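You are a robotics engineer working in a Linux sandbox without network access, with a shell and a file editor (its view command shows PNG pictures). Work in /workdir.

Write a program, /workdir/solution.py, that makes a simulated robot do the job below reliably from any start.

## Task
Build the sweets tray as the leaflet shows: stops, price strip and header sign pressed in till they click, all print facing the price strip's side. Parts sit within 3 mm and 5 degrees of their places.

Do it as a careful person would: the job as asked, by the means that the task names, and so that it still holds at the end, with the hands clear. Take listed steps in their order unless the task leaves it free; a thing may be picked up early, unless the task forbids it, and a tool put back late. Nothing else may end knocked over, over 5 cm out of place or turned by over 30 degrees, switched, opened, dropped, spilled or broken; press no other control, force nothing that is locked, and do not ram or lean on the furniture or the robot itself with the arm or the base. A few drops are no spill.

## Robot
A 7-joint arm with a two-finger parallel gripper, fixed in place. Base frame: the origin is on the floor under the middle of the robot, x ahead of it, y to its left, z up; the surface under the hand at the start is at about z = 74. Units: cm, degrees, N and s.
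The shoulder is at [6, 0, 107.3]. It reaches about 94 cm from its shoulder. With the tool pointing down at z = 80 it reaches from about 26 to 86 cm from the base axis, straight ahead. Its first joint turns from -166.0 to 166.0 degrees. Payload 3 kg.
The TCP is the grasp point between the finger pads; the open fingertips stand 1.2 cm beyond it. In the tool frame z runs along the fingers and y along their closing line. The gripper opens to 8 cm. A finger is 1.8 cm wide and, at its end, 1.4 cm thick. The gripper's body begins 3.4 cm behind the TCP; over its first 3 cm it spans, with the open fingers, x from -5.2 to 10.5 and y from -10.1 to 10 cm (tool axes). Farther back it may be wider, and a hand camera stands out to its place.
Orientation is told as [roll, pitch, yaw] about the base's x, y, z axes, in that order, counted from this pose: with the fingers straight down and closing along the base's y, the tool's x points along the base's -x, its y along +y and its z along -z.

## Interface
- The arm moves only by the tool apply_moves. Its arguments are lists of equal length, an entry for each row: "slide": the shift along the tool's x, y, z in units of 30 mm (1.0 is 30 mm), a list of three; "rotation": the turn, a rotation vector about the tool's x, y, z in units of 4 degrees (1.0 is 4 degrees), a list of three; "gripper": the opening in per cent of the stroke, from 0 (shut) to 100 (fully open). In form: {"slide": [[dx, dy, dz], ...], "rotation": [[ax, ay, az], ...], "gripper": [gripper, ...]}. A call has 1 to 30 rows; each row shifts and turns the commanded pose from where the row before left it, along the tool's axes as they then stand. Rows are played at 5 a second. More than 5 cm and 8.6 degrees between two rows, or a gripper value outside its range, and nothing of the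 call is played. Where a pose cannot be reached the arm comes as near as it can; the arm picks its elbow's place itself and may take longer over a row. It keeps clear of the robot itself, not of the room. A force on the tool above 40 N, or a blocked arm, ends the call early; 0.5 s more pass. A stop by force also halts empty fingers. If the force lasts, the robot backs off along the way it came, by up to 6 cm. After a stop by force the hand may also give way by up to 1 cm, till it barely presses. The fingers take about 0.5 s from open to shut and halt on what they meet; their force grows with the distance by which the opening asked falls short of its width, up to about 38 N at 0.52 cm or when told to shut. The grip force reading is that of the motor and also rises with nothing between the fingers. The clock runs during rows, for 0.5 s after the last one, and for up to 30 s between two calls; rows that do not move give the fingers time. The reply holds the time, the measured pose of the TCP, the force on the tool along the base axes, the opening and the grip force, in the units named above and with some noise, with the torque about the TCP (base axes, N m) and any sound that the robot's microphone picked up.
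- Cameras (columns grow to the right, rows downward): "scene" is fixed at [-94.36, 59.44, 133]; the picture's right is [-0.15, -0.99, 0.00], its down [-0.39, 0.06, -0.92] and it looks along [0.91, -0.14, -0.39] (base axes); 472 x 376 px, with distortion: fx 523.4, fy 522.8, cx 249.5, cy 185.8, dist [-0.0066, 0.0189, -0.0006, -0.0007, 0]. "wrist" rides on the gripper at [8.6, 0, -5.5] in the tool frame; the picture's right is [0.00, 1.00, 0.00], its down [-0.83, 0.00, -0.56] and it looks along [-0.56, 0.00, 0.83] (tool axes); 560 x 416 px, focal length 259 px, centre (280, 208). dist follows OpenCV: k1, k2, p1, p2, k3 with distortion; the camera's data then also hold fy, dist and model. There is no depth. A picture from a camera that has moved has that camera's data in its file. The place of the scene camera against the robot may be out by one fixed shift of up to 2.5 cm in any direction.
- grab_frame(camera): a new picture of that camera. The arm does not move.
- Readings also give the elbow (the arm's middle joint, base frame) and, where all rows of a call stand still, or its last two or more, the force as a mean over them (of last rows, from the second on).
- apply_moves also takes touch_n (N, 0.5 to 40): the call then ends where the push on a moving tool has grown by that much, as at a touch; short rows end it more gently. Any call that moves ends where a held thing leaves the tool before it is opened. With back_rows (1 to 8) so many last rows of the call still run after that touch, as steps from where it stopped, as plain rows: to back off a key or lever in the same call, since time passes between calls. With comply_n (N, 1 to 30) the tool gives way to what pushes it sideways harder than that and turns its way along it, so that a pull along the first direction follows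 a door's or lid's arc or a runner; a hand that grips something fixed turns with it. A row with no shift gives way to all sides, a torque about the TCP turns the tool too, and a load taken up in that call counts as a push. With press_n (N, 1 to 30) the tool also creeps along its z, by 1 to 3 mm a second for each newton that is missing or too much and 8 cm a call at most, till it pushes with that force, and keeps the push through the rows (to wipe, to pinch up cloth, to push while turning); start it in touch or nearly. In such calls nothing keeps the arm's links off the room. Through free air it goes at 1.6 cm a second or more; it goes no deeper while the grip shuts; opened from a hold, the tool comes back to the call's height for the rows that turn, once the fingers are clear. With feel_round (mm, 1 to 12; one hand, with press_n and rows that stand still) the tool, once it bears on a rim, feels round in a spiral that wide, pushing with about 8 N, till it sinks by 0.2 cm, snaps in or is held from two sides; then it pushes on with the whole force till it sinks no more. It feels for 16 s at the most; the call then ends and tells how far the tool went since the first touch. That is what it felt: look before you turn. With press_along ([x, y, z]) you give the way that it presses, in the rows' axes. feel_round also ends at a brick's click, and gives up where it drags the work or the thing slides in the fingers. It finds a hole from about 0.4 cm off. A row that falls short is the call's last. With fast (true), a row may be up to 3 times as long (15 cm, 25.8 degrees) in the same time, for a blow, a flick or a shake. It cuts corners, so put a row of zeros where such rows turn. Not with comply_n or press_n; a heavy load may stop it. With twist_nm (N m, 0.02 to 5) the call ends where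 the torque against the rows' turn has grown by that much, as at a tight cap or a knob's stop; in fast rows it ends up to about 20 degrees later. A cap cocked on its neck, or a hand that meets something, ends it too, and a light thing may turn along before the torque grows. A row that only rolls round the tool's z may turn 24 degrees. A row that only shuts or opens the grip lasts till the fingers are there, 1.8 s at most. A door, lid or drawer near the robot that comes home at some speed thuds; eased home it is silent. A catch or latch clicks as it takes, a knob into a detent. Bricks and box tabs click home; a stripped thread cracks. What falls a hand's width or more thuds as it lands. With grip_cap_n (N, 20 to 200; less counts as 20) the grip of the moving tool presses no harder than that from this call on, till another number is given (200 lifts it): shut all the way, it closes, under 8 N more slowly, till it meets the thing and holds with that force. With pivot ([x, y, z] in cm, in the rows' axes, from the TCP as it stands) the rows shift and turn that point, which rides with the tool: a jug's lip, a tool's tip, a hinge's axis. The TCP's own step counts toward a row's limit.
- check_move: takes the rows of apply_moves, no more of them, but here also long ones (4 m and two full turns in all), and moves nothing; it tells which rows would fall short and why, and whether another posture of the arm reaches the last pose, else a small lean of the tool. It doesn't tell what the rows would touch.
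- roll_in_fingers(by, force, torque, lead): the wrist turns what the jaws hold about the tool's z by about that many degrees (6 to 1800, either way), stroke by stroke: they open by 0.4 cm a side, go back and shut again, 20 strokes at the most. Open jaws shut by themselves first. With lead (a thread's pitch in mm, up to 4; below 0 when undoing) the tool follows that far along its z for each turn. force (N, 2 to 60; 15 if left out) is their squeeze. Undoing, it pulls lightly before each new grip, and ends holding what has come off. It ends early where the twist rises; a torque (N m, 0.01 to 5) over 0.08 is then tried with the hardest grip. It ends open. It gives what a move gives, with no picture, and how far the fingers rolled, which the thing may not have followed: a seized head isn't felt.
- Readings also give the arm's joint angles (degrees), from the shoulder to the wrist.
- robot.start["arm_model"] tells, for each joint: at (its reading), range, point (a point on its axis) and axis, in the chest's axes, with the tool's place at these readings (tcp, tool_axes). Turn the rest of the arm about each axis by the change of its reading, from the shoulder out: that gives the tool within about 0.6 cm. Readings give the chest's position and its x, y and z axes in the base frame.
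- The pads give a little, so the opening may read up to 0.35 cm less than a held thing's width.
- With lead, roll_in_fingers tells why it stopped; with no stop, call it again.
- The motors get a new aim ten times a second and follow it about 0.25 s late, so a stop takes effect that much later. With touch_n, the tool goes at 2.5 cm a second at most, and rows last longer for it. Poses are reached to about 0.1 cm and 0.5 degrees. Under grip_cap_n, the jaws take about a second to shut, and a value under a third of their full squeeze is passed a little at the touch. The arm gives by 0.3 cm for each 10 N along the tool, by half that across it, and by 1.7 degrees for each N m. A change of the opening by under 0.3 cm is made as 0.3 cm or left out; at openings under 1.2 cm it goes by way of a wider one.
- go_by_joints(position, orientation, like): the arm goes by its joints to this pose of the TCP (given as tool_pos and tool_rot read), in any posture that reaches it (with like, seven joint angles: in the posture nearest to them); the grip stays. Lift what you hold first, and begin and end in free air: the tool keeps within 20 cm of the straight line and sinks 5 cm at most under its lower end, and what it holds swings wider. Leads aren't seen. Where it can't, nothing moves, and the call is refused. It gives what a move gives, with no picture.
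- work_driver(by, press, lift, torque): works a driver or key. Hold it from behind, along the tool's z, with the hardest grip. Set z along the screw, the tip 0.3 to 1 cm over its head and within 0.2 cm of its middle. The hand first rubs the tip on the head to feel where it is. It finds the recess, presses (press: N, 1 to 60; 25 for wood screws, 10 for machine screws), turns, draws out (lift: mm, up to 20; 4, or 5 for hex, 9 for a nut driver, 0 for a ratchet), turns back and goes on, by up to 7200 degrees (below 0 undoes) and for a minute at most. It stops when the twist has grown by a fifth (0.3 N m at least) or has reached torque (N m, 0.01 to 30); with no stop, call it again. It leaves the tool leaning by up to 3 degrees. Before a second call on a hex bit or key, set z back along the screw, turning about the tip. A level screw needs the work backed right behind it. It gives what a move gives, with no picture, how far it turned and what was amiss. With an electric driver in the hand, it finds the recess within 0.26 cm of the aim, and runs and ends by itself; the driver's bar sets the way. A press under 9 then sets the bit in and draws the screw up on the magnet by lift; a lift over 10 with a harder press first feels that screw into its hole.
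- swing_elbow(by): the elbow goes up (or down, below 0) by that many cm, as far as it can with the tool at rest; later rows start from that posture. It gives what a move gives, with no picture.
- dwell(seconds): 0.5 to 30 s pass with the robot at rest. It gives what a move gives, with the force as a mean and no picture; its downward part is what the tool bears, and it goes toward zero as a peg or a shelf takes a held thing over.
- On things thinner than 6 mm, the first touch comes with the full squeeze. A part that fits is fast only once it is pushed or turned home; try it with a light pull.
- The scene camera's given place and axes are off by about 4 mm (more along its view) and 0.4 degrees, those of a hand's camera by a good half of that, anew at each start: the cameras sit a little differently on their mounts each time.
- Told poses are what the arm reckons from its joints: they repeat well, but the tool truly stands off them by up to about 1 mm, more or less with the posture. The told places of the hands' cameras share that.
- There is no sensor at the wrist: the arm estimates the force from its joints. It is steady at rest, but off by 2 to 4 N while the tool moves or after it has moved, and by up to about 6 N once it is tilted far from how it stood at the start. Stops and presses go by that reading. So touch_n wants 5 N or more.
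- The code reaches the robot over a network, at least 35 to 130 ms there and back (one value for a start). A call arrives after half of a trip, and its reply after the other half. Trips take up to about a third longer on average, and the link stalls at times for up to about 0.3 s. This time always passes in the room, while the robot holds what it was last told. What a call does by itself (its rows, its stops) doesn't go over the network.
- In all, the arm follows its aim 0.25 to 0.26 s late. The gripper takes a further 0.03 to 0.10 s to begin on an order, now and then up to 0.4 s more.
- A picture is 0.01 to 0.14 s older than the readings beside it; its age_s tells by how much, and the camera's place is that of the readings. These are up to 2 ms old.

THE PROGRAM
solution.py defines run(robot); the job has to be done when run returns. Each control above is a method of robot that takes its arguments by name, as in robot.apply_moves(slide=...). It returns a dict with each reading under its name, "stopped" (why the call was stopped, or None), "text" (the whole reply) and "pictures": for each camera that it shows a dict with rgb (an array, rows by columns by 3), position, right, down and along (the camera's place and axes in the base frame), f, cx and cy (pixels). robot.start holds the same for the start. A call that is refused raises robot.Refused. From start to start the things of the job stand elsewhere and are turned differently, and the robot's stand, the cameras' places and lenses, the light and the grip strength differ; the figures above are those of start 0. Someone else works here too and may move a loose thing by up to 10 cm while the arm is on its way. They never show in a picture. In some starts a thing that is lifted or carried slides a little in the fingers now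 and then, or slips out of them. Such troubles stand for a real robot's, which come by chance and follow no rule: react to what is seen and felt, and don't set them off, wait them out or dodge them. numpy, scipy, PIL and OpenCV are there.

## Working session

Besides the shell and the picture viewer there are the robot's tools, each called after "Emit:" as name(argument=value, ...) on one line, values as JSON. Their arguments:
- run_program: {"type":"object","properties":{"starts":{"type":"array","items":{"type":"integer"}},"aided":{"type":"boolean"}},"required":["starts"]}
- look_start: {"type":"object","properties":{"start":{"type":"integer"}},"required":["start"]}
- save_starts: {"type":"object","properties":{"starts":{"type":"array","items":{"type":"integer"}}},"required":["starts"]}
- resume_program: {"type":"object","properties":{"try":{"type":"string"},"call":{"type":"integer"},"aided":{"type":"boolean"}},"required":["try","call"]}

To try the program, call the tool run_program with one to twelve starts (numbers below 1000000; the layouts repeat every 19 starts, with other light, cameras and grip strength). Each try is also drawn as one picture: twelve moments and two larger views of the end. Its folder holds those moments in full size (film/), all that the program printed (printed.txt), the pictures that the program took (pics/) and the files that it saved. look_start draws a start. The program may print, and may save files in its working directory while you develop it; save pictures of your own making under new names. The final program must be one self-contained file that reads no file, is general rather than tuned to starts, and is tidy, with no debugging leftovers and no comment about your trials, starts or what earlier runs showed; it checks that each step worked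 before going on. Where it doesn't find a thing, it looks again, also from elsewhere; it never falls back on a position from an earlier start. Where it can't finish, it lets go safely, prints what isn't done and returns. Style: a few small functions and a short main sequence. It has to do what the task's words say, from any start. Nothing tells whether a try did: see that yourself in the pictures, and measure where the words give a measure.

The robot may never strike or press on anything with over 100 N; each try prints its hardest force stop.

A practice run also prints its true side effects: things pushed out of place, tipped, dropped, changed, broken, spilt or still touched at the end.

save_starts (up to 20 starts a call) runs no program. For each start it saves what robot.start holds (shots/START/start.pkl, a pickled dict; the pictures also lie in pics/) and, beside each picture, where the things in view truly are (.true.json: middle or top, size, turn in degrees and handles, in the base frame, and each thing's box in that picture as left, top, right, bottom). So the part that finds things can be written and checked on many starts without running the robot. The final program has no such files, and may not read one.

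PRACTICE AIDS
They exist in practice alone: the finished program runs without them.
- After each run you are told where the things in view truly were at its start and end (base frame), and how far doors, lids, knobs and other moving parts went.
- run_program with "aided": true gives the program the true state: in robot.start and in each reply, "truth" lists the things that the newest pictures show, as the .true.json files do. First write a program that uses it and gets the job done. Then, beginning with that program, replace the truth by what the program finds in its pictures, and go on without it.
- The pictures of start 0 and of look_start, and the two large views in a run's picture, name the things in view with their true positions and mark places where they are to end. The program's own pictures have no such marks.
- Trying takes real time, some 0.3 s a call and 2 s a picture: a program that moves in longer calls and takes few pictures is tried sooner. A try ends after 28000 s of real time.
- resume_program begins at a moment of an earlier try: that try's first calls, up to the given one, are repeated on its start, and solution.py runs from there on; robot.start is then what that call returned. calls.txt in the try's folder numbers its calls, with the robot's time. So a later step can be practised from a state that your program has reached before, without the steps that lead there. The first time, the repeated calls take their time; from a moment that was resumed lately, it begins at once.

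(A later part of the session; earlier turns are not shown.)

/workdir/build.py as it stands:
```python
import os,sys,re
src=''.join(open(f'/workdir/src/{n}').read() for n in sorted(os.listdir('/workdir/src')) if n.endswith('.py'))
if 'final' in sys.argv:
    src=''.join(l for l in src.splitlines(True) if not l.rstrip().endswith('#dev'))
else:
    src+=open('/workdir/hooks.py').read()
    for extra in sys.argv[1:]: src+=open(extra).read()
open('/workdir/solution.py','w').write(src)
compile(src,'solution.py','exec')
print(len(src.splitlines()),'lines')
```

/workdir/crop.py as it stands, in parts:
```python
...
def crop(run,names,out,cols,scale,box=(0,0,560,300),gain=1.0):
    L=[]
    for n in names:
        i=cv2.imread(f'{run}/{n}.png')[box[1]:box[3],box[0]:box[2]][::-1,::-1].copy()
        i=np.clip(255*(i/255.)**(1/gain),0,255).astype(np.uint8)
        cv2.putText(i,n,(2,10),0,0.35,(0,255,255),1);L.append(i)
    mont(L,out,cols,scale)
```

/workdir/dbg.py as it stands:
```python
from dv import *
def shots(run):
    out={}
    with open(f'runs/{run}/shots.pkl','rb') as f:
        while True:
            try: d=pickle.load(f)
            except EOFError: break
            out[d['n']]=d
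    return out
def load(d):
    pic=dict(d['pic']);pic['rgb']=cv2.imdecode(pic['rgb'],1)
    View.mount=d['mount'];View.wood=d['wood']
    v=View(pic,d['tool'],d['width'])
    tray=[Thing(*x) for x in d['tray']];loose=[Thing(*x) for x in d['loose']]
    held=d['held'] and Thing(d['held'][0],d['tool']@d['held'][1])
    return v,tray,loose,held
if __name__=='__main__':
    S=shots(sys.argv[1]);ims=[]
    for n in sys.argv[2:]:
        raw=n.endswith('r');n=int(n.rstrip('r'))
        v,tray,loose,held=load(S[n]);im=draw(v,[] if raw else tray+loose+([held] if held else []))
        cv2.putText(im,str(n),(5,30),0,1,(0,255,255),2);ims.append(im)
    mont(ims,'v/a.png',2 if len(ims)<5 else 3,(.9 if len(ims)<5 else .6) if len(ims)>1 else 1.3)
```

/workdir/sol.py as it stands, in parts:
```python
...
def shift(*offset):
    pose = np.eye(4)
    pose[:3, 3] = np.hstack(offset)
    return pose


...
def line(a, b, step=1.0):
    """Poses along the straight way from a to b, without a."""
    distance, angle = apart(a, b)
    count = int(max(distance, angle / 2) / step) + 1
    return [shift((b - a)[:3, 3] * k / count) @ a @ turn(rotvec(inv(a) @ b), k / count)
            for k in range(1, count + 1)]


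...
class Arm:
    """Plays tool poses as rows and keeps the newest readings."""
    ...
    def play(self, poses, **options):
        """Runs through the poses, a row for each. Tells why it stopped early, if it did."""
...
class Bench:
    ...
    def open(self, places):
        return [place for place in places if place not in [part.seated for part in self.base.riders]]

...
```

```bash
cd /workdir && cat src/f_skills.py hooks.py
```

```text
# ---------------------------------------------------------------- handling the parts

# The strip is let go on its pins, as the fingers find no room lower down.
LET_GO = {"strip": 0.9}


def widest_opening(bench, thing, tool, least):
    """As wide an opening for the approach as there is room for."""
    obstacles = cloud_of(bench.things(thing))
    return max([least] + [opening for opening in np.minimum(least + np.array([0.4, 0.8, 1.4]), 8.0)
                          if gaps_at(tool, opening, obstacles)[0] > 0.3 and heights_of(tool[None], opening)[0] > 0.08])


def take(bench, move):
    """Pinches a part, checks that it is held, and lifts it."""
    arm, thing = bench.arm, move.thing
    grip, width, _ = (column[move.grip] for column in bench.planner.grips[thing.kind])

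    def goal():
        return skewed(thing.pose @ grip, move.skew)

    arm.opening = widest_opening(bench, thing, goal(), least_opening(width, move.skew))
    bench.travel(goal() @ BACK)
    bench.look(thing)
    if arm.lower(goal() @ BACK, goal()):
        raise Trouble(f"the hand met something on its way to the {thing.name}")
    bench.look(thing)
    off = apart(arm.pose, goal())[0]
    if off > 0.6 or off > 0.17 and arm.feel([goal()]):
        raise Trouble(f"the {thing.name} has shifted")
    arm.grip(0)
    log('  gripped', arm.width, width, arm.reading['grip_force'], arm.reading['contact_force'], offset(goal(), arm.pose, arm.pose))  #dev
    square = width - 0.45 < arm.width < width + 0.25
    if arm.width < 0.1 or not (square or any(move.skew)):
        bench.lose(thing)
        raise Trouble(f"the fingers missed the {thing.name}")
    miss = inv(arm.pose) @ goal()
    hold = shift(miss[:3, 3] * [1, 0, 1]) @ turn(Y, rotvec(miss)[1]) @ inv(grip) if square else inv(arm.pose) @ thing.pose
    bench.forget(thing)
    bench.held, bench.hold, bench.first_hold = thing, hold, hold
    if arm.lift(1.5, 0.6):
        raise Trouble(f"the {thing.name} did not come up")
    if any(move.skew):
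        put_down(bench)
        bench.inspect(thing)


def let_go(bench):
    """Opens the fingers a little and draws them back."""
    arm = bench.arm
    bench.held = None
    arm.ease()
    arm.grip(least_opening(arm.width + 0.1))
    arm.go(arm.pose @ BACK)


def set_down(bench, pose):
    """Stands or lays the held part on the table."""
    thing = bench.held
    bench.travel(shift(0, 0, 2.5) @ pose @ inv(bench.hold))
    planned = bench.hold
    bench.look()
    if bench.sure and apart(planned, bench.hold)[1] < 5:
        goal = shift(0, 0, -0.1) @ pose @ inv(bench.hold)
    else:
        goal = shift(0, 0, -1.0) @ pose @ inv(planned)
    stop = bench.arm.lower(goal, pace=0.3)
    log('  set down', stop, bench.arm.reading['contact_force'], (bench.arm.pose @ bench.hold - pose)[2, 3].round(2))  #dev
    let_go(bench)
    bench.found(thing, pose)
    bench.look(thing)


def drag(bench, thing):
    """Draws a part that cannot be pinched where it lies along the table with the fingertips, if that can be done."""
    arm, plan = bench.arm, thing.drags < 4 and bench.planner.drag_for(thing, bench.things(thing), bench.table)
    if not plan:
        return False
    (tool, offset), before = plan, thing.middle
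    log('DRAG', thing.name, told(thing), place_from(tool), offset)  #dev
    thing.drags += 1
    arm.opening = 0
    bench.travel(tool @ BACK)
    bench.look(thing)
    tool = shift(thing.middle - before) @ tool
    arm.lower(tool @ BACK, shift(0, 0, 0.4) @ tool, shift(0, 0, -0.15) @ tool)
    log('  on it', (arm.pose - tool)[:3, 3], arm.reading['contact_force'], arm.reading['text'].split('\n')[12:])  #dev
    arm.play([arm.pose] * 3 + line(arm.pose, shift(offset) @ arm.pose, 0.3), press_n=6, press_along=(-arm.pose[2, :3]).tolist())
    log('  dragged', (arm.pose - tool)[:3, 3], arm.reading['contact_force'], arm.reading['text'].split('\n')[12:])  #dev
    arm.lift(3)
    thing.put(shift(offset) @ thing.pose)
    bench.inspect(thing)
    return True


def put_down(bench):
    """Puts the held part on a free spot, turning it as little as may be."""
    thing, arm = bench.held, bench.arm
    now = thing.pose = arm.pose @ bench.hold
    poses = np.array(bench.stages(thing, thing.shape.rests)).reshape(-1, 4, 4)
    costs = bench.planner.costs(poses @ inv(bench.hold), least_opening(arm.width), bench.obstacles())
    costs += 6 * (1 - poses[:, 2, :3] @ now[2, :3]) + [apart(pose, now)[1] / 180 for pose in poses]
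    if costs.min(initial=NEVER) >= NEVER:
        raise Trouble(f"no spot for the {thing.name}")
    set_down(bench, poses[costs.argmin()])


def press(arm):
    """Pushes straight down, harder each time, till there is a click."""
    clicks = arm.clicks
    for force in (22, 33, 37):
        if arm.clicks == clicks:
            z = arm.pose[2, 3]  #dev
            arm.lift(-1.0 - 0.03 * force, 0.15, touch_n=force)
            log('  press', force, round(arm.pose[2, 3] - z, 2), arm.reading['contact_force'], arm.reading['text'].split('\n')[12:])  #dev
            arm.ease()
    return arm.clicks > clicks


def insert(bench, seat):
    """Lowers the held part into its seat on the tray. Gives how far above it the hand has stopped."""
    arm, thing = bench.arm, bench.held

    def above(height):
        return shift(0, 0, height) @ bench.base.pose @ seat @ inv(bench.hold)

    def look():
        bench.look(bench.base)
        cramped = bench.planner.costs(above(depth)[None], arm.width, cloud_of(bench.things()))[0] >= NEVER
        if not bench.sure or cramped and np.greater(apart(planned, bench.hold), (0.25, 3)).any():
            raise Trouble(f"the {thing.name} has slid too far in the fingers")

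    depth, planned = LET_GO.get(thing.kind, 0), bench.hold
    bench.travel(above(3.8))
    look()
    arm.lower(above(2.3))
    for _ in range(2):
        look()
        start = arm.aim(above(2.3), apply(bench.hold, np.zeros(3)))
        log('  aimed', offset(above(2.3), arm.pose, bench.base.pose @ seat))  #dev
        way_down = 2.3 - depth + 0.15 + apart(inv(planned), inv(bench.hold))[0]
        stop = arm.feel([start, shift(0, 0, -way_down) @ start], pace=0.25, touch=FIRM)
        log('  inserted', 'left', round((arm.pose - above(depth))[2, 3], 2), bool(stop), offset(above(depth), arm.pose, bench.base.pose @ seat), arm.reading['contact_force'], arm.reading['text'].split('\n')[12:])  #dev
        if arm.width > 0.1 and (arm.pose - above(depth))[2, 3] > 0.5:
            arm.feel_round()
            log('  then left', round((arm.pose - above(depth))[2, 3], 2))  #dev
        left = (arm.pose - above(depth))[2, 3]
        if arm.width < 0.1:
            raise Trouble(f"the {thing.name} slipped out")
        if left < 0.72:
            return left
        arm.go(above(2.3), 0.6)
    raise Trouble(f"the {thing.name} does not go into its seat")


def seat_part(bench, place, seat):
    """Sets the held part in, presses it if it is to click, and makes sure that it sits."""
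    arm, thing, clicks = bench.arm, bench.held, bench.arm.clicks
    left = insert(bench, seat)
    if thing.kind in CLICKING and thing.kind not in LET_GO:
        thing.clicked = arm.clicks > clicks or press(arm)
    let_go(bench)
    bench.seat(thing, place, seat)
    sits = bench.check(thing, [bench.look()]) and left < 0.35
    if not sits and not thing.clicked:
        bench.inspect(thing)


def press_home(bench, thing):
    """Presses a seated part in with the shut fingertips, at its middle and then near its ends."""
    arm = bench.arm
    arm.opening = 0
    for x in (0, -0.78, 0.78, 0):
        def tools():
            top = thing.pose @ shift(x * thing.shape.high[0], 0, thing.shape.high[2] + TIP[:, 2].max())
            return np.array([top @ turn(Z, spin) @ DOWN for spin in (90, -90)])
        side = bench.planner.costs(shift(0, 0, 0.4) @ tools(), 0, bench.obstacles()).argmin()
        bench.travel(shift(0, 0, 4) @ tools()[side])
        bench.look(bench.base)
        clicks = arm.clicks
        arm.lower(tools()[side], pace=0.3)
        log('  top', round((arm.pose - tools()[side])[2, 3], 2))  #dev
        if (arm.pose - tools()[side])[2, 3] > 0.5:
            arm.lift(6)
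            bench.inspect(thing)
            raise Trouble(f"the {thing.name} stands too high")
        thing.clicked = arm.clicks > clicks or press(arm)
        arm.lift(6)
        if thing.clicked:
            return
    print(f"The {thing.name} is down and was pressed hard, but no click was heard.")
    thing.clicked = True


def recover(bench):
    """Frees the hand after a step that failed."""
    arm = bench.arm
    if bench.held and arm.width > 0.1:
        try:
            return put_down(bench)
        except Trouble as trouble:
            log('TROUBLE in recover', trouble)  #dev
            if bench.held and arm.width > 0.1:
                arm.lower(shift(0, 0, TABLE - arm.pose[2, 3]) @ arm.pose)
    if bench.held:
        bench.held.pose = arm.pose @ bench.hold
        bench.lose(bench.held)
    if bench.held or arm.pose[2, 3] < TABLE + 12:
        let_go(bench)


# ---------------------------------------------------------------- the order of the work

def goals_for(bench, place):
    return [shift(0, 0, LET_GO.get(place[0], 0)) @ bench.base.pose @ seat for seat in seats_of(place)]


def best_move(bench, pairs, skews):
    """The cheapest move of a part towards its place: straight there, or else by setting it down for a new grip."""
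    for level, limit in enumerate((7, 30, NEVER)):
        moves = []
        for thing, place in pairs:
            rests = thing.shape.rests
            rests = ([], [r for r in rests if max(r[2, 2], r[2, :3] @ thing.pose[2, :3]) > 0.95], rests)[level]
            move = bench.planner.first_move(thing, goals_for(bench, place), bench.stages(thing, rests), bench.things(thing), skews)
            moves.append((move, place))
        move, place = min(moves, key=lambda pair: pair[0].cost)
        if move.cost < limit:
            return move, place
    return None


def clearing_move(bench, thing, place, skews):
    """A move that takes a neighbour out of the way of a part or of its place, if that helps."""
    def free(*gone):
        others = bench.things(thing, *gone)
        return (any(bench.planner.grip_costs(thing, thing.pose, others, skew).min() < NEVER for skew in skews)
                and any(bench.planner.grip_costs(thing, goal, others).min() < NEVER for goal in goals))

    def distance(other):
        return min(thing.shape.distance(apply(inv(pose), cloud_of([other]))).min() for pose in [thing.pose] + goals)

    goals = goals_for(bench, place)
    neighbours = sorted((t for t in bench.loose if t is not thing and t.kind in PINCHES), key=distance)[:4]
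    if not free() and free(*neighbours):
        groups = (group for count in (1, 2, 3, 4) for group in itertools.combinations(neighbours, count) if free(*group))
        for other in itertools.chain.from_iterable(groups):
            rests = [r for r in other.shape.rests if r[2, :3] @ settled(other.shape, other.pose)[2, :3] > 0.95]
            move = bench.planner.first_move(other, bench.stages(other, rests), [], bench.things(other))
            if move.cost < NEVER:
                return move, None
    return None


def carry_out(bench, move, place):
    """Takes a part and brings it to its seat, or to a spot on the table. A grip that fails costs more from then on."""
    thing, seats = move.thing, zip(seats_of(place), goals_for(bench, place)) if place else []
    seat = next((seat for seat, goal in seats if np.allclose(goal, move.goal)), None)
    grips = bench.planner.grips[thing.kind]
    log('MOVE', thing.name, told(thing), 'cost', round(move.cost, 1), 'grip', grips.poses[move.grip][:3, 3], grips.widths[move.grip], 'lean', round(np.degrees(np.arccos(np.clip(-(thing.pose @ grips.poses[move.grip])[2, 2], -1, 1)))), 'skew', move.skew, place if seat is not None else ('stage' if place else 'clear', move.goal[2, :3]))  #dev
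    upright, weakness = thing.pose[2, 2] > 0.9, grips.weakness[move.grip]
    grips.weakness[move.grip] = 2 * weakness + 0.5
    take(bench, move)
    if bench.held and seat is not None:
        seat_part(bench, place, seat)
    elif bench.held:
        set_down(bench, move.goal)
        if thing.kind == "tag" and not upright:
            bench.inspect(thing)
    grips.weakness[move.grip] = weakness


def advance(bench, places):
    """Makes one move towards filling the open places."""
    first = {place[0]: place for place in places[::-1]}
    pairs = [(thing, first[thing.name]) for thing in bench.loose if thing.name in first]
    if not pairs or bench.base in bench.lost:
        raise Trouble(f"the {places[0][0] if not pairs else 'base'} is not to be found")
    for skews in ([SQUARE], SKEWS):
        clearing = (clearing_move(bench, *pair, skews) for pair in pairs)
        choice = best_move(bench, pairs, skews) or next(filter(None, clearing), None)
        if choice:
            return carry_out(bench, *choice)
        if any(drag(bench, thing) for thing, _ in pairs):
            return None
    raise Trouble(f"no way to bring the {pairs[0][0].name} to its seat")


def unclicked(bench):
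    return [part for part in bench.base.riders if part.kind in CLICKING and not part.clicked]


def do_step(bench, places):
    """Works till all the places of a step are filled, and the parts that click have clicked."""
    failures = 0
    for _ in range(40):
        try:
            at_hand = [thing.name for thing in bench.loose]
            bench.search(["base"] + [place[0] for place in bench.open(places) if place[0] not in at_hand])
            if unclicked(bench):
                press_home(bench, unclicked(bench)[0])
            elif bench.open(places):
                advance(bench, bench.open(places))
            else:
                return
        except Trouble as trouble:
            log('TROUBLE', trouble, bench.arm.reading['text'].split('\n')[12:])  #dev
            failures += 1
            if failures > 8:
                raise
            recover(bench)
    raise Trouble("the parts keep coming loose")


def review(bench):
    """Looks the tray over from all sides, inspects the parts in doubt, and tells whether all are in."""
    views = bench.circle(bench.base.middle, 96)
    bench.track(views)
    for part in list(bench.base.riders):
        if not bench.check(part, views) and not part.clicked:
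            bench.inspect(part)
    return not bench.open(PLACES) and bench.base not in bench.lost


def run(robot):
    bench = Bench(robot)
    try:
        bench.survey()
        for _ in range(3):
            for places in STEPS:
                do_step(bench, places)
            if review(bench):
                print("The tray is built.")
                return
        raise Trouble("the tray does not pass the last look")
    except Trouble as trouble:
        print(f"Stopped: {trouble}. Not set in: {[place[0] for place in bench.open(PLACES)]}.",
              f"Not clicked: {[part.name for part in unclicked(bench)]}.")
        recover(bench)

import pickle, time
np.set_printoptions(precision=2, suppress=True, linewidth=200)
DEV = dict(n=0, bench=None, shots=[], truth=[], calls=0)
TN = {'display tray base': 'base', 'narrow notched rail': 'narrow rail', 'wide notched rail': 'wide rail', 'lane divider': 'divider', 'spring pusher': 'pusher', 'price tag': 'tag', 'front stop': 'stop', 'price strip': 'strip', 'header sign': 'header'}
def log(*a):
    b = DEV['bench']
    print(f"[{b.arm.reading['t'] if b else 0:5.0f} p{DEV['n']}]", *[[x[:200] for x in v if not x.startswith('chest')] if isinstance(v, list) and v and isinstance(v[0], str) else v for v in a])
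def offset(a, b, frame):
    d = inv(frame) @ b @ inv(a) @ frame
    return np.r_[d[:3, 3], rotvec(d)]
def told(t):
    return np.r_[t.middle, np.degrees(np.arctan2(t.pose[1, 0], t.pose[0, 0])), t.pose[2, :3]].round(1)
def keep(bench, reply, view):
    DEV['bench'] = bench; DEV['n'] += 1; DEV['truth'] = reply.get('truth', [])
    pic = dict(reply['pictures']['wrist'])
    pic['rgb'] = cv2.imencode('.png', pic['rgb'])[1]
    st = lambda ts: [(t.name, t.pose) for t in ts]
    with open('shots.pkl', 'ab') as f:
        pickle.dump(dict(n=DEV['n'], pic=pic, tool=bench.arm.pose, width=bench.arm.width, mount=View.mount, wood=View.wood, tray=st(bench.base.group * (bench.base not in bench.lost)), loose=st(bench.loose), lost=st(bench.lost),
                     held=bench.held and (bench.held.name, bench.hold), truth=DEV['truth'], t=bench.arm.reading['t'], seats=list(bench.base.riders.values()), places=[t.seated for t in bench.base.riders], first=bench.first_hold, table=np.packbits(bench.table) if bench.table is not None else None), f)
def wrong(t, pose=None):
    pose = t.pose if pose is None else pose
    m = apply(pose, t.shape.middle)
    c = [u for u in DEV['truth'] if TN.get(u['name']) == t.kind and 'centre' in u]
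    if not c: return ''
    u = min(c, key=lambda u: np.linalg.norm(m - u['centre']))
    return f"err {(m - u['centre']).round(1) + 0.} tilt {np.degrees(np.arccos(pose[2, 2].clip(-1, 1))):.0f}/{u['tilt']}"
def note(t, f, show, wanted):
    d = apart(t.pose, f.pose)
    with open('track.txt', 'a') as o:
        print(DEV['n'], t.name.replace(' ', '_'), int(wanted), f'{show:.2f} {f.paint:.2f} {f.edges:.2f} {d[0]:.2f} {d[1]:.1f}', wrong(t, f.pose), file=o)
    if f.paint + f.edges < 1.1 or f.edges < .4 or d[0] > .3:
        log('  see', t.name, f'show {show:.2f} paint {f.paint:.2f} edges {f.edges:.2f} moved {d[0]:.2f} {d[1]:.1f}', wanted, wrong(t, f.pose))
_run = run
def run(robot):
    t = time.time()
    try:
        _run(robot)
    finally:
        log('real time', round(time.time() - t), 'cpu', round(time.process_time()))
        for _ in range(30): print(' ' * 99)
```

```bash
cd /workdir && ls runs/013_start7 runs/013_start7/film | head -40; sed -n 1,200p runs/013_start7/printed.txt | grep -vE "^ *$" | sed -n '40,100p' | cut -c1-420; cat f.sh
```

```text
runs/013_start7:
calls.txt
film
film.png
pics
printed.txt
shots.pkl
solution.py
track.txt

runs/013_start7/film:
00_0s.png
01_14s.png
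02_24s.png
03_38s.png
04_64s.png
05_75s.png
06_96s.png
07_117s.png
08_130s.png
09_147s.png
10_166s.png
11_185s.png
[   39 p12]   found yellow tag [74.7  3.  75.8 88.8 -0.  -0.   1. ] None err [-0.4 -0.2  0. ] tilt 0/0
[   39 p12]   detect green tag 2 [2.77 0.9  0.87]
[   39 p12]   found green tag [84.   8.5 75.8 87.7  0.  -0.   1. ] None err [-0.3 -0.2  0. ] tilt 0/0
[   39 p12]   detect blue tag 2 [2.65 0.89 0.77]
[   39 p12]   found blue tag [ 81.2  18.5  75.8 149.8  -0.   -0.    1. ] None err [-0.4 -0.1  0. ] tilt 0/0
[   39 p12]   detect divider 8 [2.71 0.95 0.75]
[   39 p12]   found divider [ 32.7  76.5  77.1 130.8  -0.   -0.    1. ] None err [ 0.  -0.3  0. ] tilt 0/0
[   39 p12]   detect divider 8 [2.7  0.96 0.74]
[   39 p12]   found divider [ 26.5  85.1  77.1 130.6   0.   -0.    1. ] None err [ 0.1 -0.2  0. ] tilt 0/0
[   39 p12]   detect divider 6 [2.61 0.89 0.72]
[   39 p12]   found divider [25.7 57.4 77.1 48.9  0.  -0.   1. ] None err [ 0.1 -0.1  0. ] tilt 0/0
[   39 p12]   detect divider 6 [2.49 0.89 0.6 ]
[   39 p12]   found divider [ 38.8  58.4  77.1 152.   -0.    0.    1. ] None err [ 0.  -0.3  0. ] tilt 0/0
[   39 p12] travel [ 44.  65.  96.  -0.   0. -80.] top 36.1 end 0.0
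[   61 p13] travel [44. 65. 96. -0.  0.  0.] top 22.0 end 0.0
[   65 p14] travel [44. 65. 96. -0.  0. 80.] top 22.0 end 0.0
[   70 p15] travel [ 44.  65.  96.  -0.   0. 170.] top 22.0 end 0.0
[   75 p16] mount [0.17 0.16 0.13] [-0.07  0.05  0.  ]
[   75 p16] DRAG stop [ 45.8  77.3  74.5 175.8   0.    1.   -0.1] [62.4  87.99 76.38 32.    0.2  90.36] [-4.33 -2.5   0.  ]
[   75 p16] travel [62. 85. 82. 32.  0. 90.] top 22.0 end 2.5
[   88 p17]   on it [-0.03 -0.04 -0.11] [0.4, -3.3, -0.9] []
[   89 p17]   dragged [ 0.02 -0.03 -0.37] [1.4, -3.1, -2.7] ['stops so far: 1, the hardest at 40 N', 'stopped in row 3: the force on the tool passed its limit at 40 N (the readings are from after the stop); the commanded pose is now the measured one']
[   90 p17] LOST stop
[   90 p17] travel [ 65.  76.  87.  -0.   0. 170.] top 13.5 end 0.0
[   96 p18] travel [65. 76. 87. -0.  0. 80.] top 13.5 end 0.0
[  100 p19] travel [65. 76. 87. -0.  0.  0.] top 13.5 end 0.0
[  104 p20] travel [ 65.  76.  87.  -0.   0. -80.] top 13.5 end 0.0
[  108 p21]   detect stop 14 [2.77 0.95 0.82]
[  108 p21]   found stop [51.1 81.5 74.5  3.   0.  -1.  -0.1] None err [0.1 0.1 0. ] tilt 98/97
[  108 p21] RESULT True [51.1 81.5 74.5  3.   0.  -1.  -0.1] 1000.3
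[  108 p21] RESULT False [51.1 81.5 74.5  3.   0.  -1.  -0.1] 1000.3
[  108 p21] DRAG stop [ 27.3  40.7  74.5 109.8  -0.    1.   -0.1] [61.96 47.19 75.7  -0.    0.   90.45] [ 2.5  -4.33  0.  ]
[  108 p21] travel [62. 47. 82. -0.  0. 90.] top 13.6 end 0.0
[  124 p22]   on it [ 0.06 -0.05  0.26] [-0.2, -1.3, 2.2] ['stops so far: 1, the hardest at 40 N', "stopped in row 20: the force on the tool changed by as much as was asked; the commanded pose now lies on the row's line, as far along as the tool got"]
[  127 p22]   dragged [ 1.37 -2.49  0.28] [0.2, -1.7, -0.5] ['stops so far: 2, the hardest at 40 N', 'stopped in row 14: the force on the tool passed its limit at 40 N (the readings are from after the stop); the commanded pose is now the measured one']
[  128 p22] LOST stop
[  128 p22] travel [ 57.  41.  87.  -0.   0. 170.] top 13.5 end 0.0
[  134 p23] travel [57. 41. 87. -0.  0. 80.] top 13.5 end 0.0
[  139 p24] travel [57. 41. 87. -0.  0.  0.] top 13.5 end 0.0
[  143 p25] travel [ 57.  41.  87.  -0.   0. -80.] top 13.5 end 0.0
[  148 p26]   detect stop 23 [2.89 0.97 0.92]
[  148 p26]   found stop [ 28.1  39.9  74.5 109.9  -0.    1.   -0.1] None err [0.  0.1 0. ] tilt 98/97
[  148 p26] RESULT True [ 28.1  39.9  74.5 109.9  -0.    1.   -0.1] 1.56625308901497
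[  148 p26] DRAG pusher [ 70.8  14.1  76.9 -49.6   0.   -0.    1. ] [12.8  66.4  76.93 -0.    0.   -0.55] [-2.5  -4.33  0.  ]
[  148 p26] travel [13. 66. 83. -0.  0. -1.] top 13.5 end 0.0
[  161 p27]   on it [ 0.03 -0.01  0.  ] [1.0, -1.7, 1.5] ['stops so far: 2, the hardest at 40 N']
[  166 p27]   dragged [-2.39 -4.31 -0.01] [0.1, -1.1, 5.6] ['stops so far: 2, the hardest at 40 N']
[  167 p27] LOST pusher
[  167 p27] travel [  9.  61.  90.  -0.   0. -80.] top 15.9 end 0.0
[  173 p28] travel [ 9. 61. 90. -0.  0.  0.] top 15.9 end 0.0
[  176 p29] travel [ 9. 61. 90. -0.  0. 80.] top 15.9 end 0.0
[  180 p30] travel [  9.  61.  90.  -0.   0. 170.] top 15.9 end 0.0
[  185 p31]   detect pusher 20 [2.74 0.92 0.82]
[  185 p31]   found pusher [ 68.4   9.8  76.9 -49.7   0.    0.    1. ] None err [0.  0.1 0. ] tilt 0/0
[  185 p31] RESULT True [ 68.4   9.8  76.9 -49.7   0.    0.    1. ] 0.30013091254957325
[  185 p31] real time 184 cpu 34
f () 
{ 
    awk -v a=$2 -v b=$3 '{t=substr($0,2,5)+0; if(t>=a&&t<=b)print}' runs/$1/printed.txt | grep -v '^ *$' | sed "s/'stopped in row \([0-9]*\): the force[^]]*/STOP\1/" | cut -c1-170
}
```

```bash
cd /workdir && cut -c1-260 runs/013_start7/calls.txt | sed -n '36,90p'
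```

```text
36 64.3 s apply_moves
37 65.4 s swing_elbow
38 65.4 s grab_frame
39 68.8 s apply_moves
40 69.8 s swing_elbow
41 69.9 s grab_frame
42 73.5 s apply_moves
43 74.9 s swing_elbow
44 75.0 s grab_frame
45 80.1 s apply_moves
46 81.7 s apply_moves
47 81.7 s grab_frame
48 87.5 s apply_moves
49 88.6 s apply_moves
50 90.2 s apply_moves
51 92.1 s apply_moves
52 95.7 s apply_moves
53 96.5 s swing_elbow
54 96.6 s grab_frame
55 100.2 s apply_moves
56 100.2 s grab_frame
57 103.6 s apply_moves
58 103.6 s grab_frame
59 107.0 s apply_moves
60 108.0 s swing_elbow
61 108.1 s grab_frame
62 117.3 s apply_moves
63 118.8 s apply_moves
64 118.9 s grab_frame
65 123.6 s apply_moves
66 126.9 s apply_moves
67 128.5 s apply_moves
68 130.5 s apply_moves
69 133.6 s apply_moves
70 134.4 s swing_elbow
71 134.5 s grab_frame
72 138.1 s apply_moves
73 138.9 s swing_elbow
74 139.0 s grab_frame
75 142.3 s apply_moves
76 143.2 s swing_elbow
77 143.2 s grab_frame
78 146.6 s apply_moves
79 147.5 s swing_elbow
80 147.5 s grab_frame
81 154.8 s apply_moves
82 156.4 s apply_moves
83 156.4 s grab_frame
84 161.3 s apply_moves
85 165.8 s apply_moves
86 167.4 s apply_moves
87 169.2 s apply_moves
88 172.7 s apply_moves
89 172.8 s grab_frame
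90 176.1 s apply_moves
```

```bash
cd /workdir && cat two.py; export OMP_NUM_THREADS=1; python two.py 013_start7:17,18,22,23; cat runs/013_start7/track.txt | head -60
```

```text
from dbg import *
ims=[]
for a in sys.argv[1:]:
    run,ns=a.split(':');S=shots(run)
    for n in ns.split(','):
        raw=n.endswith('r');n=int(n.rstrip('r'))
        v,tray,loose,held=load(S[n]);im=draw(v,[] if raw else tray+loose+([held] if held else []))
        cv2.putText(im,run+' '+str(n),(5,30),0,1,(0,255,255),2);ims.append(im)
mont(ims,'v/a.png',2 if len(ims)<5 else 3,(.8 if len(ims)<5 else .55) if len(ims)>1 else 1.2)
17 stop 1 0.68 0.97 0.90 0.08 0.0 err [-0.1  0.1  0. ] tilt 98/97
21 strip 0 0.39 0.93 0.89 0.10 0.2 
21 narrow_rail 0 0.45 0.93 0.82 0.07 0.2 err [0.  0.2 0. ] tilt 0/0
21 divider 0 0.74 0.98 0.89 0.09 0.1 err [0. 0. 0.] tilt 0/0
21 divider 0 0.41 0.93 0.83 0.05 0.1 err [0.  0.2 0. ] tilt 0/0
21 divider 0 0.51 0.99 0.91 0.04 0.1 err [0.  0.1 0. ] tilt 0/0
21 divider 0 0.60 0.92 0.81 0.04 0.1 err [0.  0.1 0. ] tilt 0/0
22 narrow_rail 0 0.30 0.88 0.95 0.06 0.1 err [-0.1  0.1  0. ] tilt 0/0
22 stop 1 0.82 0.96 0.96 0.04 0.1 err [-0.1  0.1  0. ] tilt 98/97
22 divider 0 0.61 0.80 0.92 0.10 0.1 err [-0.1  0.2  0. ] tilt 0/0
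26 base 0 0.27 0.97 0.80 0.04 0.0 err [0.  0.  0.2] tilt 0/0
26 narrow_rail 0 0.52 0.93 0.89 0.02 0.0 err [-0.1  0.1  0. ] tilt 0/0
26 stop 0 0.35 0.95 0.91 0.05 0.3 err [0.  0.1 0. ] tilt 0/0
26 divider 0 0.45 0.80 0.87 0.08 0.2 err [0.  0.1 0. ] tilt 0/0
27 header 0 0.32 0.97 0.91 0.07 0.5 
27 pusher 0 0.54 0.90 0.83 0.07 0.2 err [0.  0.1 0. ] tilt 0/0
27 pusher 0 0.45 0.95 0.65 0.05 0.0 err [0.  0.1 0. ] tilt 0/0
27 pusher 1 0.58 0.95 0.89 0.04 0.1 err [0.  0.1 0. ] tilt 0/0
27 yellow_tag 0 0.65 0.98 0.99 0.06 0.0 err [0. 0. 0.] tilt 0/0
27 green_tag 0 0.30 0.96 0.99 0.04 0.4 err [0.  0.1 0. ] tilt 0/0
31 header 0 0.46 0.90 0.84 0.07 0.3 
31 narrow_rail 0 0.45 0.90 0.89 0.04 0.1 err [-0.1  0.1  0. ] tilt 0/0
31 wide_rail 0 0.29 0.95 0.92 0.04 0.1 err [0.  0.1 0. ] tilt 0/0
31 pusher 0 0.47 0.94 0.86 0.06 0.1 err [-0.1  0.1  0. ] tilt 0/0
31 pusher 0 0.53 0.90 0.87 0.06 0.2 err [-0.1  0.1  0. ] tilt 0/0
31 yellow_tag 0 0.50 0.98 0.87 0.04 0.0 err [-0.1  0.   0. ] tilt 0/0
31 green_tag 0 0.45 0.94 0.96 0.03 0.1 err [0.  0.1 0. ] tilt 0/0
31 blue_tag 0 0.50 0.96 0.84 0.05 0.0 err [-0.1  0.   0. ] tilt 0/0
31 stop 0 0.28 0.91 0.90 0.14 0.4 err [-0.1  0.1  0. ] tilt 98/97
```

View /workdir/v/a.png

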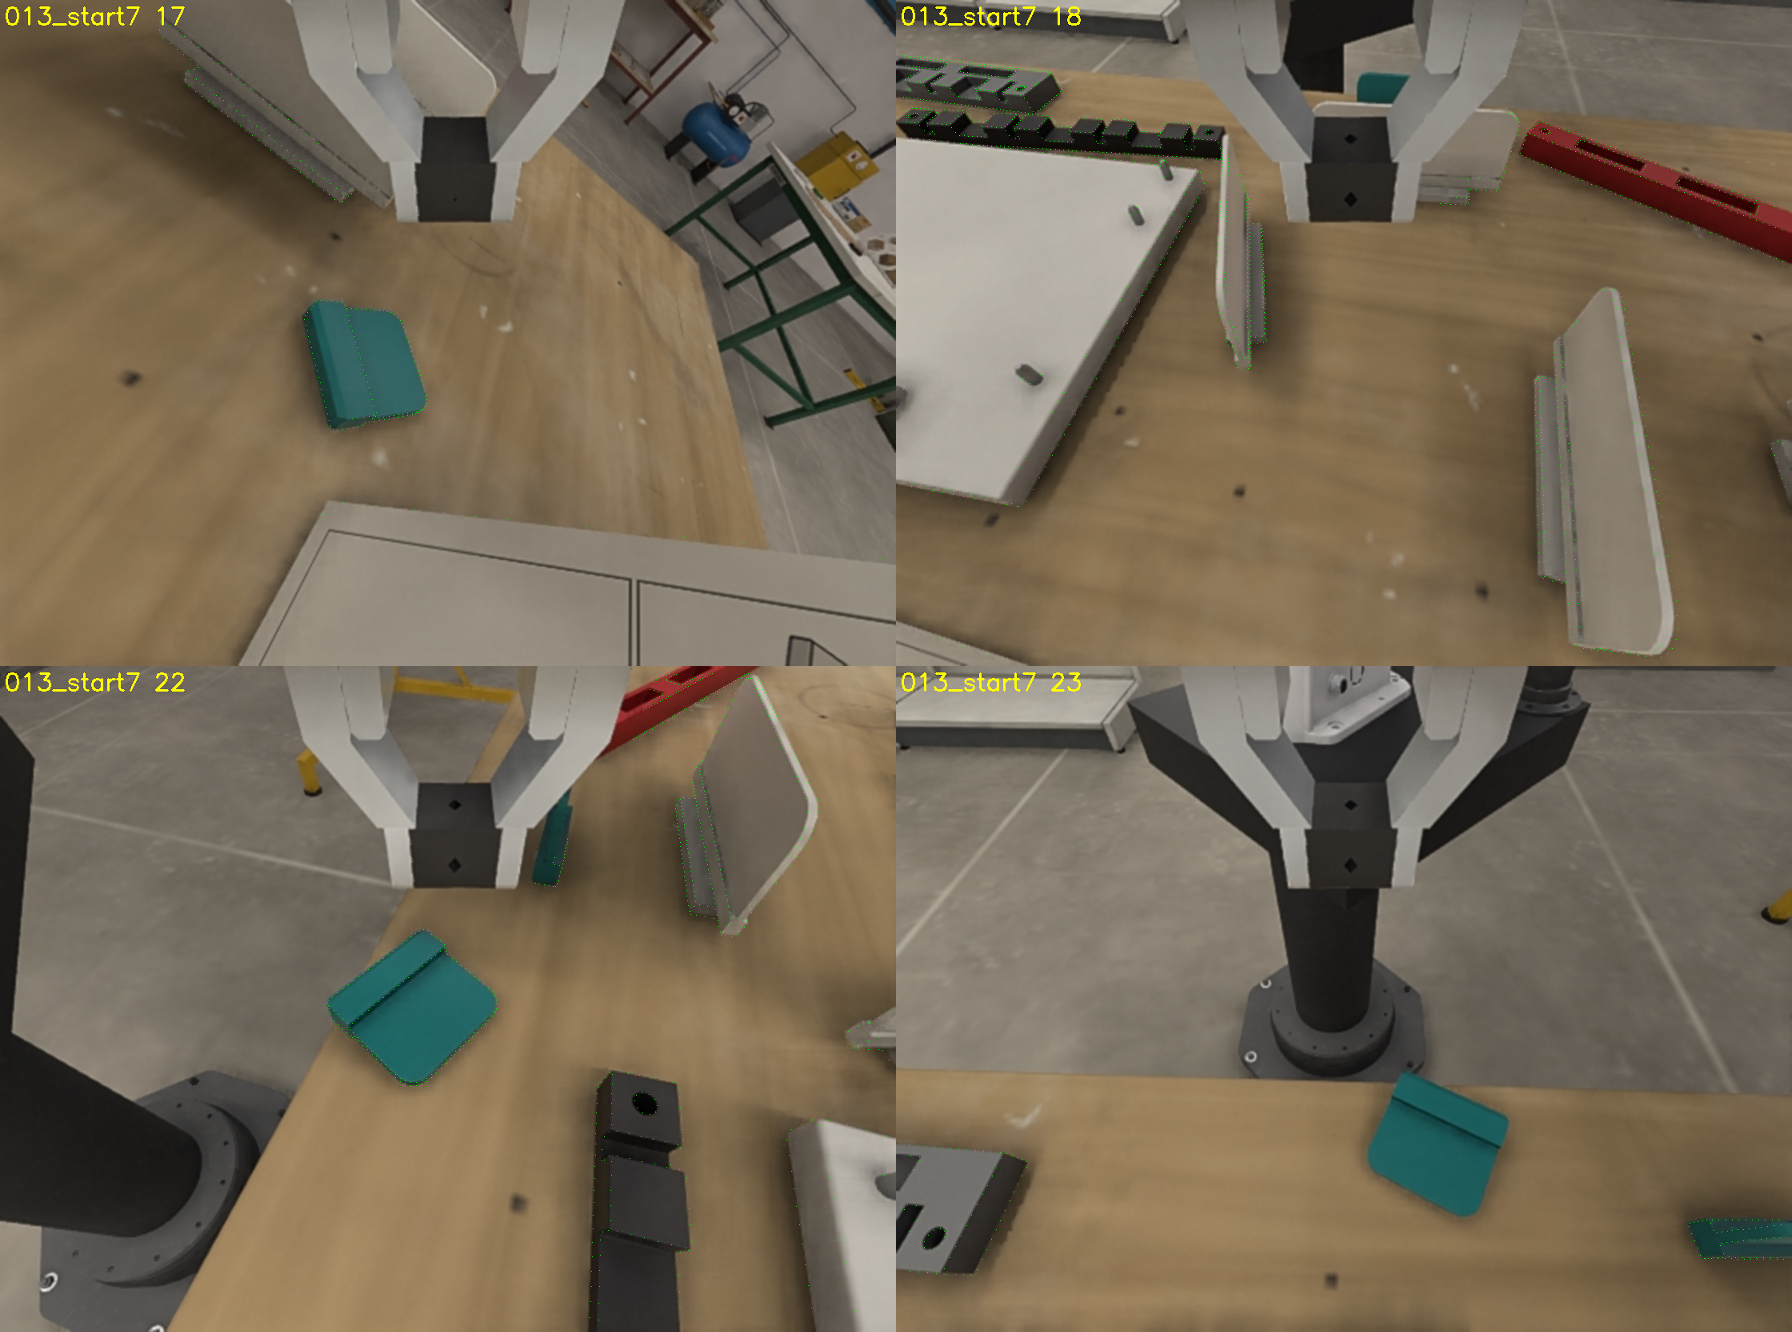

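```bash
cd /workdir && cat > solution.py <<'EOF'
def run(robot):
    print(robot.start['tool_pos'], robot.start['contact_force'])
    r = robot.grab_frame(camera='wrist')
    for u in r['truth']:
        if 'stop' in u['name']: print(u['name'], u.get('centre'), u.get('tilt'))
EOF
cat tplan.py st.py
```

```text
from dbg import *
from lay import things
import sol
class R:
    start=pickle.load(open('shots/1/start.pkl','rb'))
t0=time.time();PL=Planner(Joints(R.start));print(time.time()-t0,{k:(len(v[0]),len(SHAPES[k].rests)) for k,v in PL.grips.items()})
sol.Planner=lambda j:PL
D=pickle.load(open('det.pkl','rb'))
for s in (2,7,8,9,12,16):
    d=shots(f'011_start{s}')[17];D[s]=d['tray']+d['loose']
for s in (0,3,4,6,7,11,13,14,15,18):
    S_=shots(f'012_start{s}');d=[d for d in S_.values() if d['tray'] and len(d['loose'])>10][4];D[s]=d['tray']+d['loose']
def bench(s):
    b=Bench(R);b.lost=[]
    T=[Thing(*x) for x in D[s]] if s in D else [Thing(TN[t['name']],tpose(t)) for t in things(s)]
    for t,c in zip([t for t in T if t.name=='tag'],('yellow','green','blue')): t.name=c+' tag'
    b.base=[t for t in T if t.kind=='base'][0];b.loose=[t for t in T if t is not b.base]
    l=apply(inv(b.base.pose),np.dstack([POINTS,np.zeros(GRID)]));c=apply(inv(b.base.pose),np.array([6,0,0.]))
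    if abs(c[0])>abs(c[1]): l=l[...,[1,0,2]];c=c[[1,0,2]]
    b.table=(abs(l[...,0])<70)&(abs(l[...,1]-c[1])>30)&(abs(l[...,1]-c[1])<105)&((l[...,1]-c[1])*c[1]<0)
    return b
def plan(b,places,out):
    def carry(b,m,place):
        t=m.thing;g=PL.grips[t.kind]
        seat=place and next((s for s,goal in zip(seats_of(place),goals_for(b,place)) if np.allclose(goal,m.goal)),None)
        tool=t.pose@g.poses[m.grip]
        if any(m.skew) or not place or m.cost>12 and t.kind!='stop' or m.cost>22 or VERB: out.append(f"{t.kind} r{np.hypot(t.middle[0]-6,t.middle[1]):.0f} c{m.cost:.0f} skew{m.skew} w{g.widths[m.grip]} {g.poses[m.grip][:3,3]} lean{np.degrees(np.arccos(np.clip(-tool[2,2],-1,1))):.0f} {'clear' if not place else '' if seat is not None else 'stage'+str(m.goal[2,:3].round()+0)}")
        try:
            home=pose_from([30,50,95,0,0,0]);PL.way(home,skewed(tool,m.skew)@BACK,3,b.obstacles(),b.table)
            PL.way(shift(0,0,1.5)@tool,shift(0,0,3)@m.goal@g.poses[m.grip],g.widths[m.grip],cloud_of(b.things(t)),b.table,apply(inv(g.poses[m.grip]),t.shape.cloud))
        except Trouble: out.append('NOWAY '+t.kind)
        if seat is not None and place and not any(m.skew): b.seat(t,place,seat)
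        elif any(m.skew): t.pose=b.stages(t,[shift(-t.pose[:2,3],-TABLE)@t.pose])[0]
        else: t.pose=m.goal
    def dr(b,t):
        p=t.drags<4 and PL.drag_for(t,b.things(t),b.table)
        if p: out.append(f'DRAG {t.kind} {place_from(p[0]).round()} {p[1]}');t.drags+=1;t.pose=shift(p[1])@t.pose
        return bool(p)
    sol.carry_out=carry;sol.drag=dr
    while b.open(places):
        if not any(t.name==p[0] for t in b.loose for p in b.open(places)): break
        try: advance(b,b.open(places))
        except Trouble as e: out.append('FAIL '+str(e));return
VERB=False
if __name__=='__main__':
  for s in map(int,sys.argv[1:]):
    b=bench(s);out=[];t0=time.time()
    for places in STEPS: plan(b,places,out)
    print(s,round(time.time()-t0),'; '.join(out),flush=True)
from dbg import *
class R:
    start=pickle.load(open('shots/1/start.pkl','rb'))
PL=Planner(Joints(R.start));sol.Planner=lambda j:PL
def bench_at(d):
    v,tray,loose,held=load(d)
    b=Bench(R);b.lost=[Thing(*x) for x in d['lost']];b.loose=loose;b.base=tray[0]
    for t,s,p in zip(tray[1:],d['seats'],d['places']): b.base.riders[t]=s;t.seated=p;t.clicked=True
    b.table=np.unpackbits(d['table']).reshape(GRID)>0
    b.held=held or None
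    if held: b.hold=d['held'][1];b.first_hold=d['first']
    r=Rotation.from_matrix((d['tool']@DOWN)[:3,:3]).as_euler('xyz',degrees=True)
    b.arm.reading=dict(R.start,tool_pos=d['tool'][:3,3],tool_rot=r,width=d['width'])
    return b,v
```

Emit:
resume_program(try="013_start7", call=48, aided=true)

```text
start 7: the program ran to its end; ended at 88 s after 1 calls; force stops 0; side effects: none; picture: runs/014_start7/film.png
truly, at the start (base frame, cm): display tray base middle [54.3, 47.3, 75.5], turned -45.0 degrees; narrow notched rail middle [43.4, 37.1, 74.8], turned -41.0 degrees; wide notched rail middle [51.7, 20.0, 74.8], turned -48.0 degrees; lane divider middle [38.8, 58.7, 77.1], turned -28.0 degrees; lane divider middle [25.6, 57.5, 77.1], turned -131.0 degrees; lane divider middle [32.7, 76.8, 77.1], turned -49.0 degrees; lane divider middle [26.4, 85.3, 77.1], turned 131.0 degrees; spring pusher middle [62.5, 24.6, 76.9], turned -44.0 degrees; price tag middle [75.1, 3.2, 75.8], turned 89.0 degrees; spring pusher middle [68.1, 20.9, 76.9], turned -47.0 degrees; price tag middle [84.3, 8.7, 75.8], turned 87.0 degrees; spring pusher middle [70.9, 14.0, 76.9], turned -50.0 degrees; price tag middle [81.6, 18.6, 75.8], turned 150.0 degrees; front stop middle [27.3, 40.6, 74.5], turned 110.0 degrees; front stop middle [21.7, 50.8, 76.3], turned 137.0 degrees; front stop middle [45.8, 77.1, 74.5], turned 176.0 degrees
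truly, at the end (base frame, cm): display tray base middle [54.3, 47.3, 75.5], turned -45.0 degrees; narrow notched rail middle [43.4, 37.1, 74.8], turned -41.0 degrees; wide notched rail middle [51.7, 20.0, 74.8], turned -48.0 degrees; lane divider middle [38.8, 58.7, 77.1], turned -28.0 degrees; lane divider middle [25.6, 57.5, 77.1], turned -131.0 degrees; lane divider middle [32.7, 76.8, 77.1], turned -49.0 degrees; lane divider middle [26.4, 85.3, 77.1], turned 131.0 degrees; spring pusher middle [62.5, 24.6, 76.9], turned -44.0 degrees; price tag middle [75.1, 3.2, 75.8], turned 89.0 degrees; spring pusher middle [68.1, 20.9, 76.9], turned -47.0 degrees; price tag middle [84.3, 8.7, 75.8], turned 87.0 degrees; spring pusher middle [70.9, 14.0, 76.9], turned -50.0 degrees; price tag middle [81.6, 18.6, 75.8], turned 150.0 degrees; front stop middle [27.3, 40.6, 74.5], turned 110.0 degrees; front stop middle [21.7, 50.8, 76.3], turned 137.0 degrees; front stop middle [51.0, 81.4, 74.5], turned -177.0 degrees
[46.7, 77.86, 76.29] [0.4, -3.3, -0.9]
front stop [27.3, 40.6, 74.5] 97
front stop [21.7, 50.8, 76.3] 0
front stop [51.0, 81.4, 74.5] 97
```

```bash
cd /workdir && cat > x_drag2.py <<'EOF'

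def _run(robot):
    arm = Arm(robot); arm.opening = 0
    def tell():
        r = robot.grab_frame(camera='wrist')
        print([(u.get('centre'), u.get('tilt')) for u in r['truth'] if 'stop' in u['name']], arm.reading['tool_pos'], arm.reading['contact_force'], arm.reading['stopped'])
    tell()
    pressed = shift(0, 0, -0.25) @ arm.pose
    arm.play([pressed] * 2); tell()
    for off in ([1.5, -2.6, 0], [-1.5, 2.6, 0], [2.6, 1.5, 0], [-2.6, -1.5, 0]):
        start = arm.pose; start[2, 3] = pressed[2, 3]
        arm.play([start] + line(start, shift(off) @ start, 0.3)); tell()
EOF
python build.py x_drag2.py
```

```text
1727 lines
```

Emit:
resume_program(try="013_start7", call=65, aided=true)

```text
start 7: the program ran to its end; ended at 136 s after 11 calls; force stops 2, the hardest at 40 N; side effects: pt stop0 is still touched; picture: runs/015_start7/film.png
truly, at the start (base frame, cm): display tray base middle [54.3, 47.3, 75.5], turned -45.0 degrees; narrow notched rail middle [43.4, 37.1, 74.8], turned -41.0 degrees; wide notched rail middle [51.7, 20.0, 74.8], turned -48.0 degrees; lane divider middle [38.8, 58.7, 77.1], turned -28.0 degrees; lane divider middle [25.6, 57.5, 77.1], turned -131.0 degrees; lane divider middle [32.7, 76.8, 77.1], turned -49.0 degrees; lane divider middle [26.4, 85.3, 77.1], turned 131.0 degrees; spring pusher middle [62.5, 24.6, 76.9], turned -44.0 degrees; price tag middle [75.1, 3.2, 75.8], turned 89.0 degrees; spring pusher middle [68.1, 20.9, 76.9], turned -47.0 degrees; price tag middle [84.3, 8.7, 75.8], turned 87.0 degrees; spring pusher middle [70.9, 14.0, 76.9], turned -50.0 degrees; price tag middle [81.6, 18.6, 75.8], turned 150.0 degrees; front stop middle [27.3, 40.6, 74.5], turned 110.0 degrees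; front stop middle [21.7, 50.8, 76.3], turned 137.0 degrees; front stop middle [45.8, 77.1, 74.5], turned 176.0 degrees
truly, at the end (base frame, cm): display tray base middle [54.3, 47.3, 75.5], turned -45.0 degrees; narrow notched rail middle [43.4, 37.1, 74.8], turned -41.0 degrees; wide notched rail middle [51.7, 20.0, 74.8], turned -48.0 degrees; lane divider middle [38.8, 58.7, 77.1], turned -28.0 degrees; lane divider middle [25.6, 57.5, 77.1], turned -131.0 degrees; lane divider middle [32.7, 76.8, 77.1], turned -49.0 degrees; lane divider middle [26.4, 85.3, 77.1], turned 131.0 degrees; spring pusher middle [62.5, 24.6, 76.9], turned -44.0 degrees; price tag middle [75.1, 3.2, 75.8], turned 89.0 degrees; spring pusher middle [68.1, 20.9, 76.9], turned -47.0 degrees; price tag middle [84.3, 8.7, 75.8], turned 87.0 degrees; spring pusher middle [70.9, 14.0, 76.9], turned -50.0 degrees; price tag middle [81.6, 18.6, 75.8], turned 150.0 degrees; front stop middle [27.9, 39.8, 74.5], turned 110.0 degrees; header sign middle [83.3, 34.1, 79.2], turned -59.0 degrees
```

```bash
cd /workdir && grep -v '^ *$' runs/015_start7/printed.txt | cut -c1-300; python - <<'EOF'
from PIL import Image
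import glob
f=sorted(glob.glob('/workdir/runs/015_start7/pics/*.png'));print(f[-8:])
ims=[Image.open(x).crop((140,60,420,280)).resize((560,440)) for x in f[-6:]]
W=Image.new('RGB',(1680,880))
for k,i in enumerate(ims): W.paste(i,(k%3*560,k//3*440))
W.save('/workdir/v/a.png')
EOF
```

```text
[([27.3, 40.6, 74.5], 97), ([21.7, 50.8, 76.3], 0), ([51.0, 81.4, 74.5], 97)] [28.2, 41.58, 75.97] [-0.2, -1.3, 2.2] stopped in row 20: the force on the tool changed by as much as was asked; the commanded pose now lies on the row's line, as far along as the tool got
[([27.3, 40.6, 74.5], 97), ([21.7, 50.8, 76.3], 0), ([51.0, 81.4, 74.5], 97)] [28.21, 41.59, 75.96] [-0.4, -2.1, 5.8] None
[([28.5, 39.4, 74.5], 97), ([21.7, 50.8, 76.3], 0), ([51.0, 81.4, 74.5], 97)] [29.53, 39.26, 75.96] [-4.8, 4.1, 10.5] None
[([28.2, 39.8, 74.5], 97), ([21.7, 50.8, 76.3], 0), ([51.0, 81.4, 74.5], 97)] [29.23, 40.23, 75.97] [-0.5, -1.8, 0.7] stopped in row 9: the force on the tool passed its limit at 40 N (the readings are from after the stop); the commanded pose is now the measured one
[([28.9, 40.1, 74.5], 97), ([21.7, 50.8, 76.3], 0), ([51.0, 81.4, 74.5], 97)] [31.97, 41.67, 75.67] [-0.2, -1.2, 1.9] None
[([27.9, 39.8, 74.5], 97), ([21.7, 50.8, 76.3], 0), ([51.0, 81.4, 74.5], 97)] [29.38, 40.26, 75.88] [3.8, -1.7, 4.5] None
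[    0 p0] real time 12 cpu 0
['/workdir/runs/015_start7/pics/085_wrist.png', '/workdir/runs/015_start7/pics/087_wrist.png', '/workdir/runs/015_start7/pics/089_wrist.png', '/workdir/runs/015_start7/pics/091_wrist.png', '/workdir/runs/015_start7/pics/094_wrist.png', '/workdir/runs/015_start7/pics/096_wrist.png']
```

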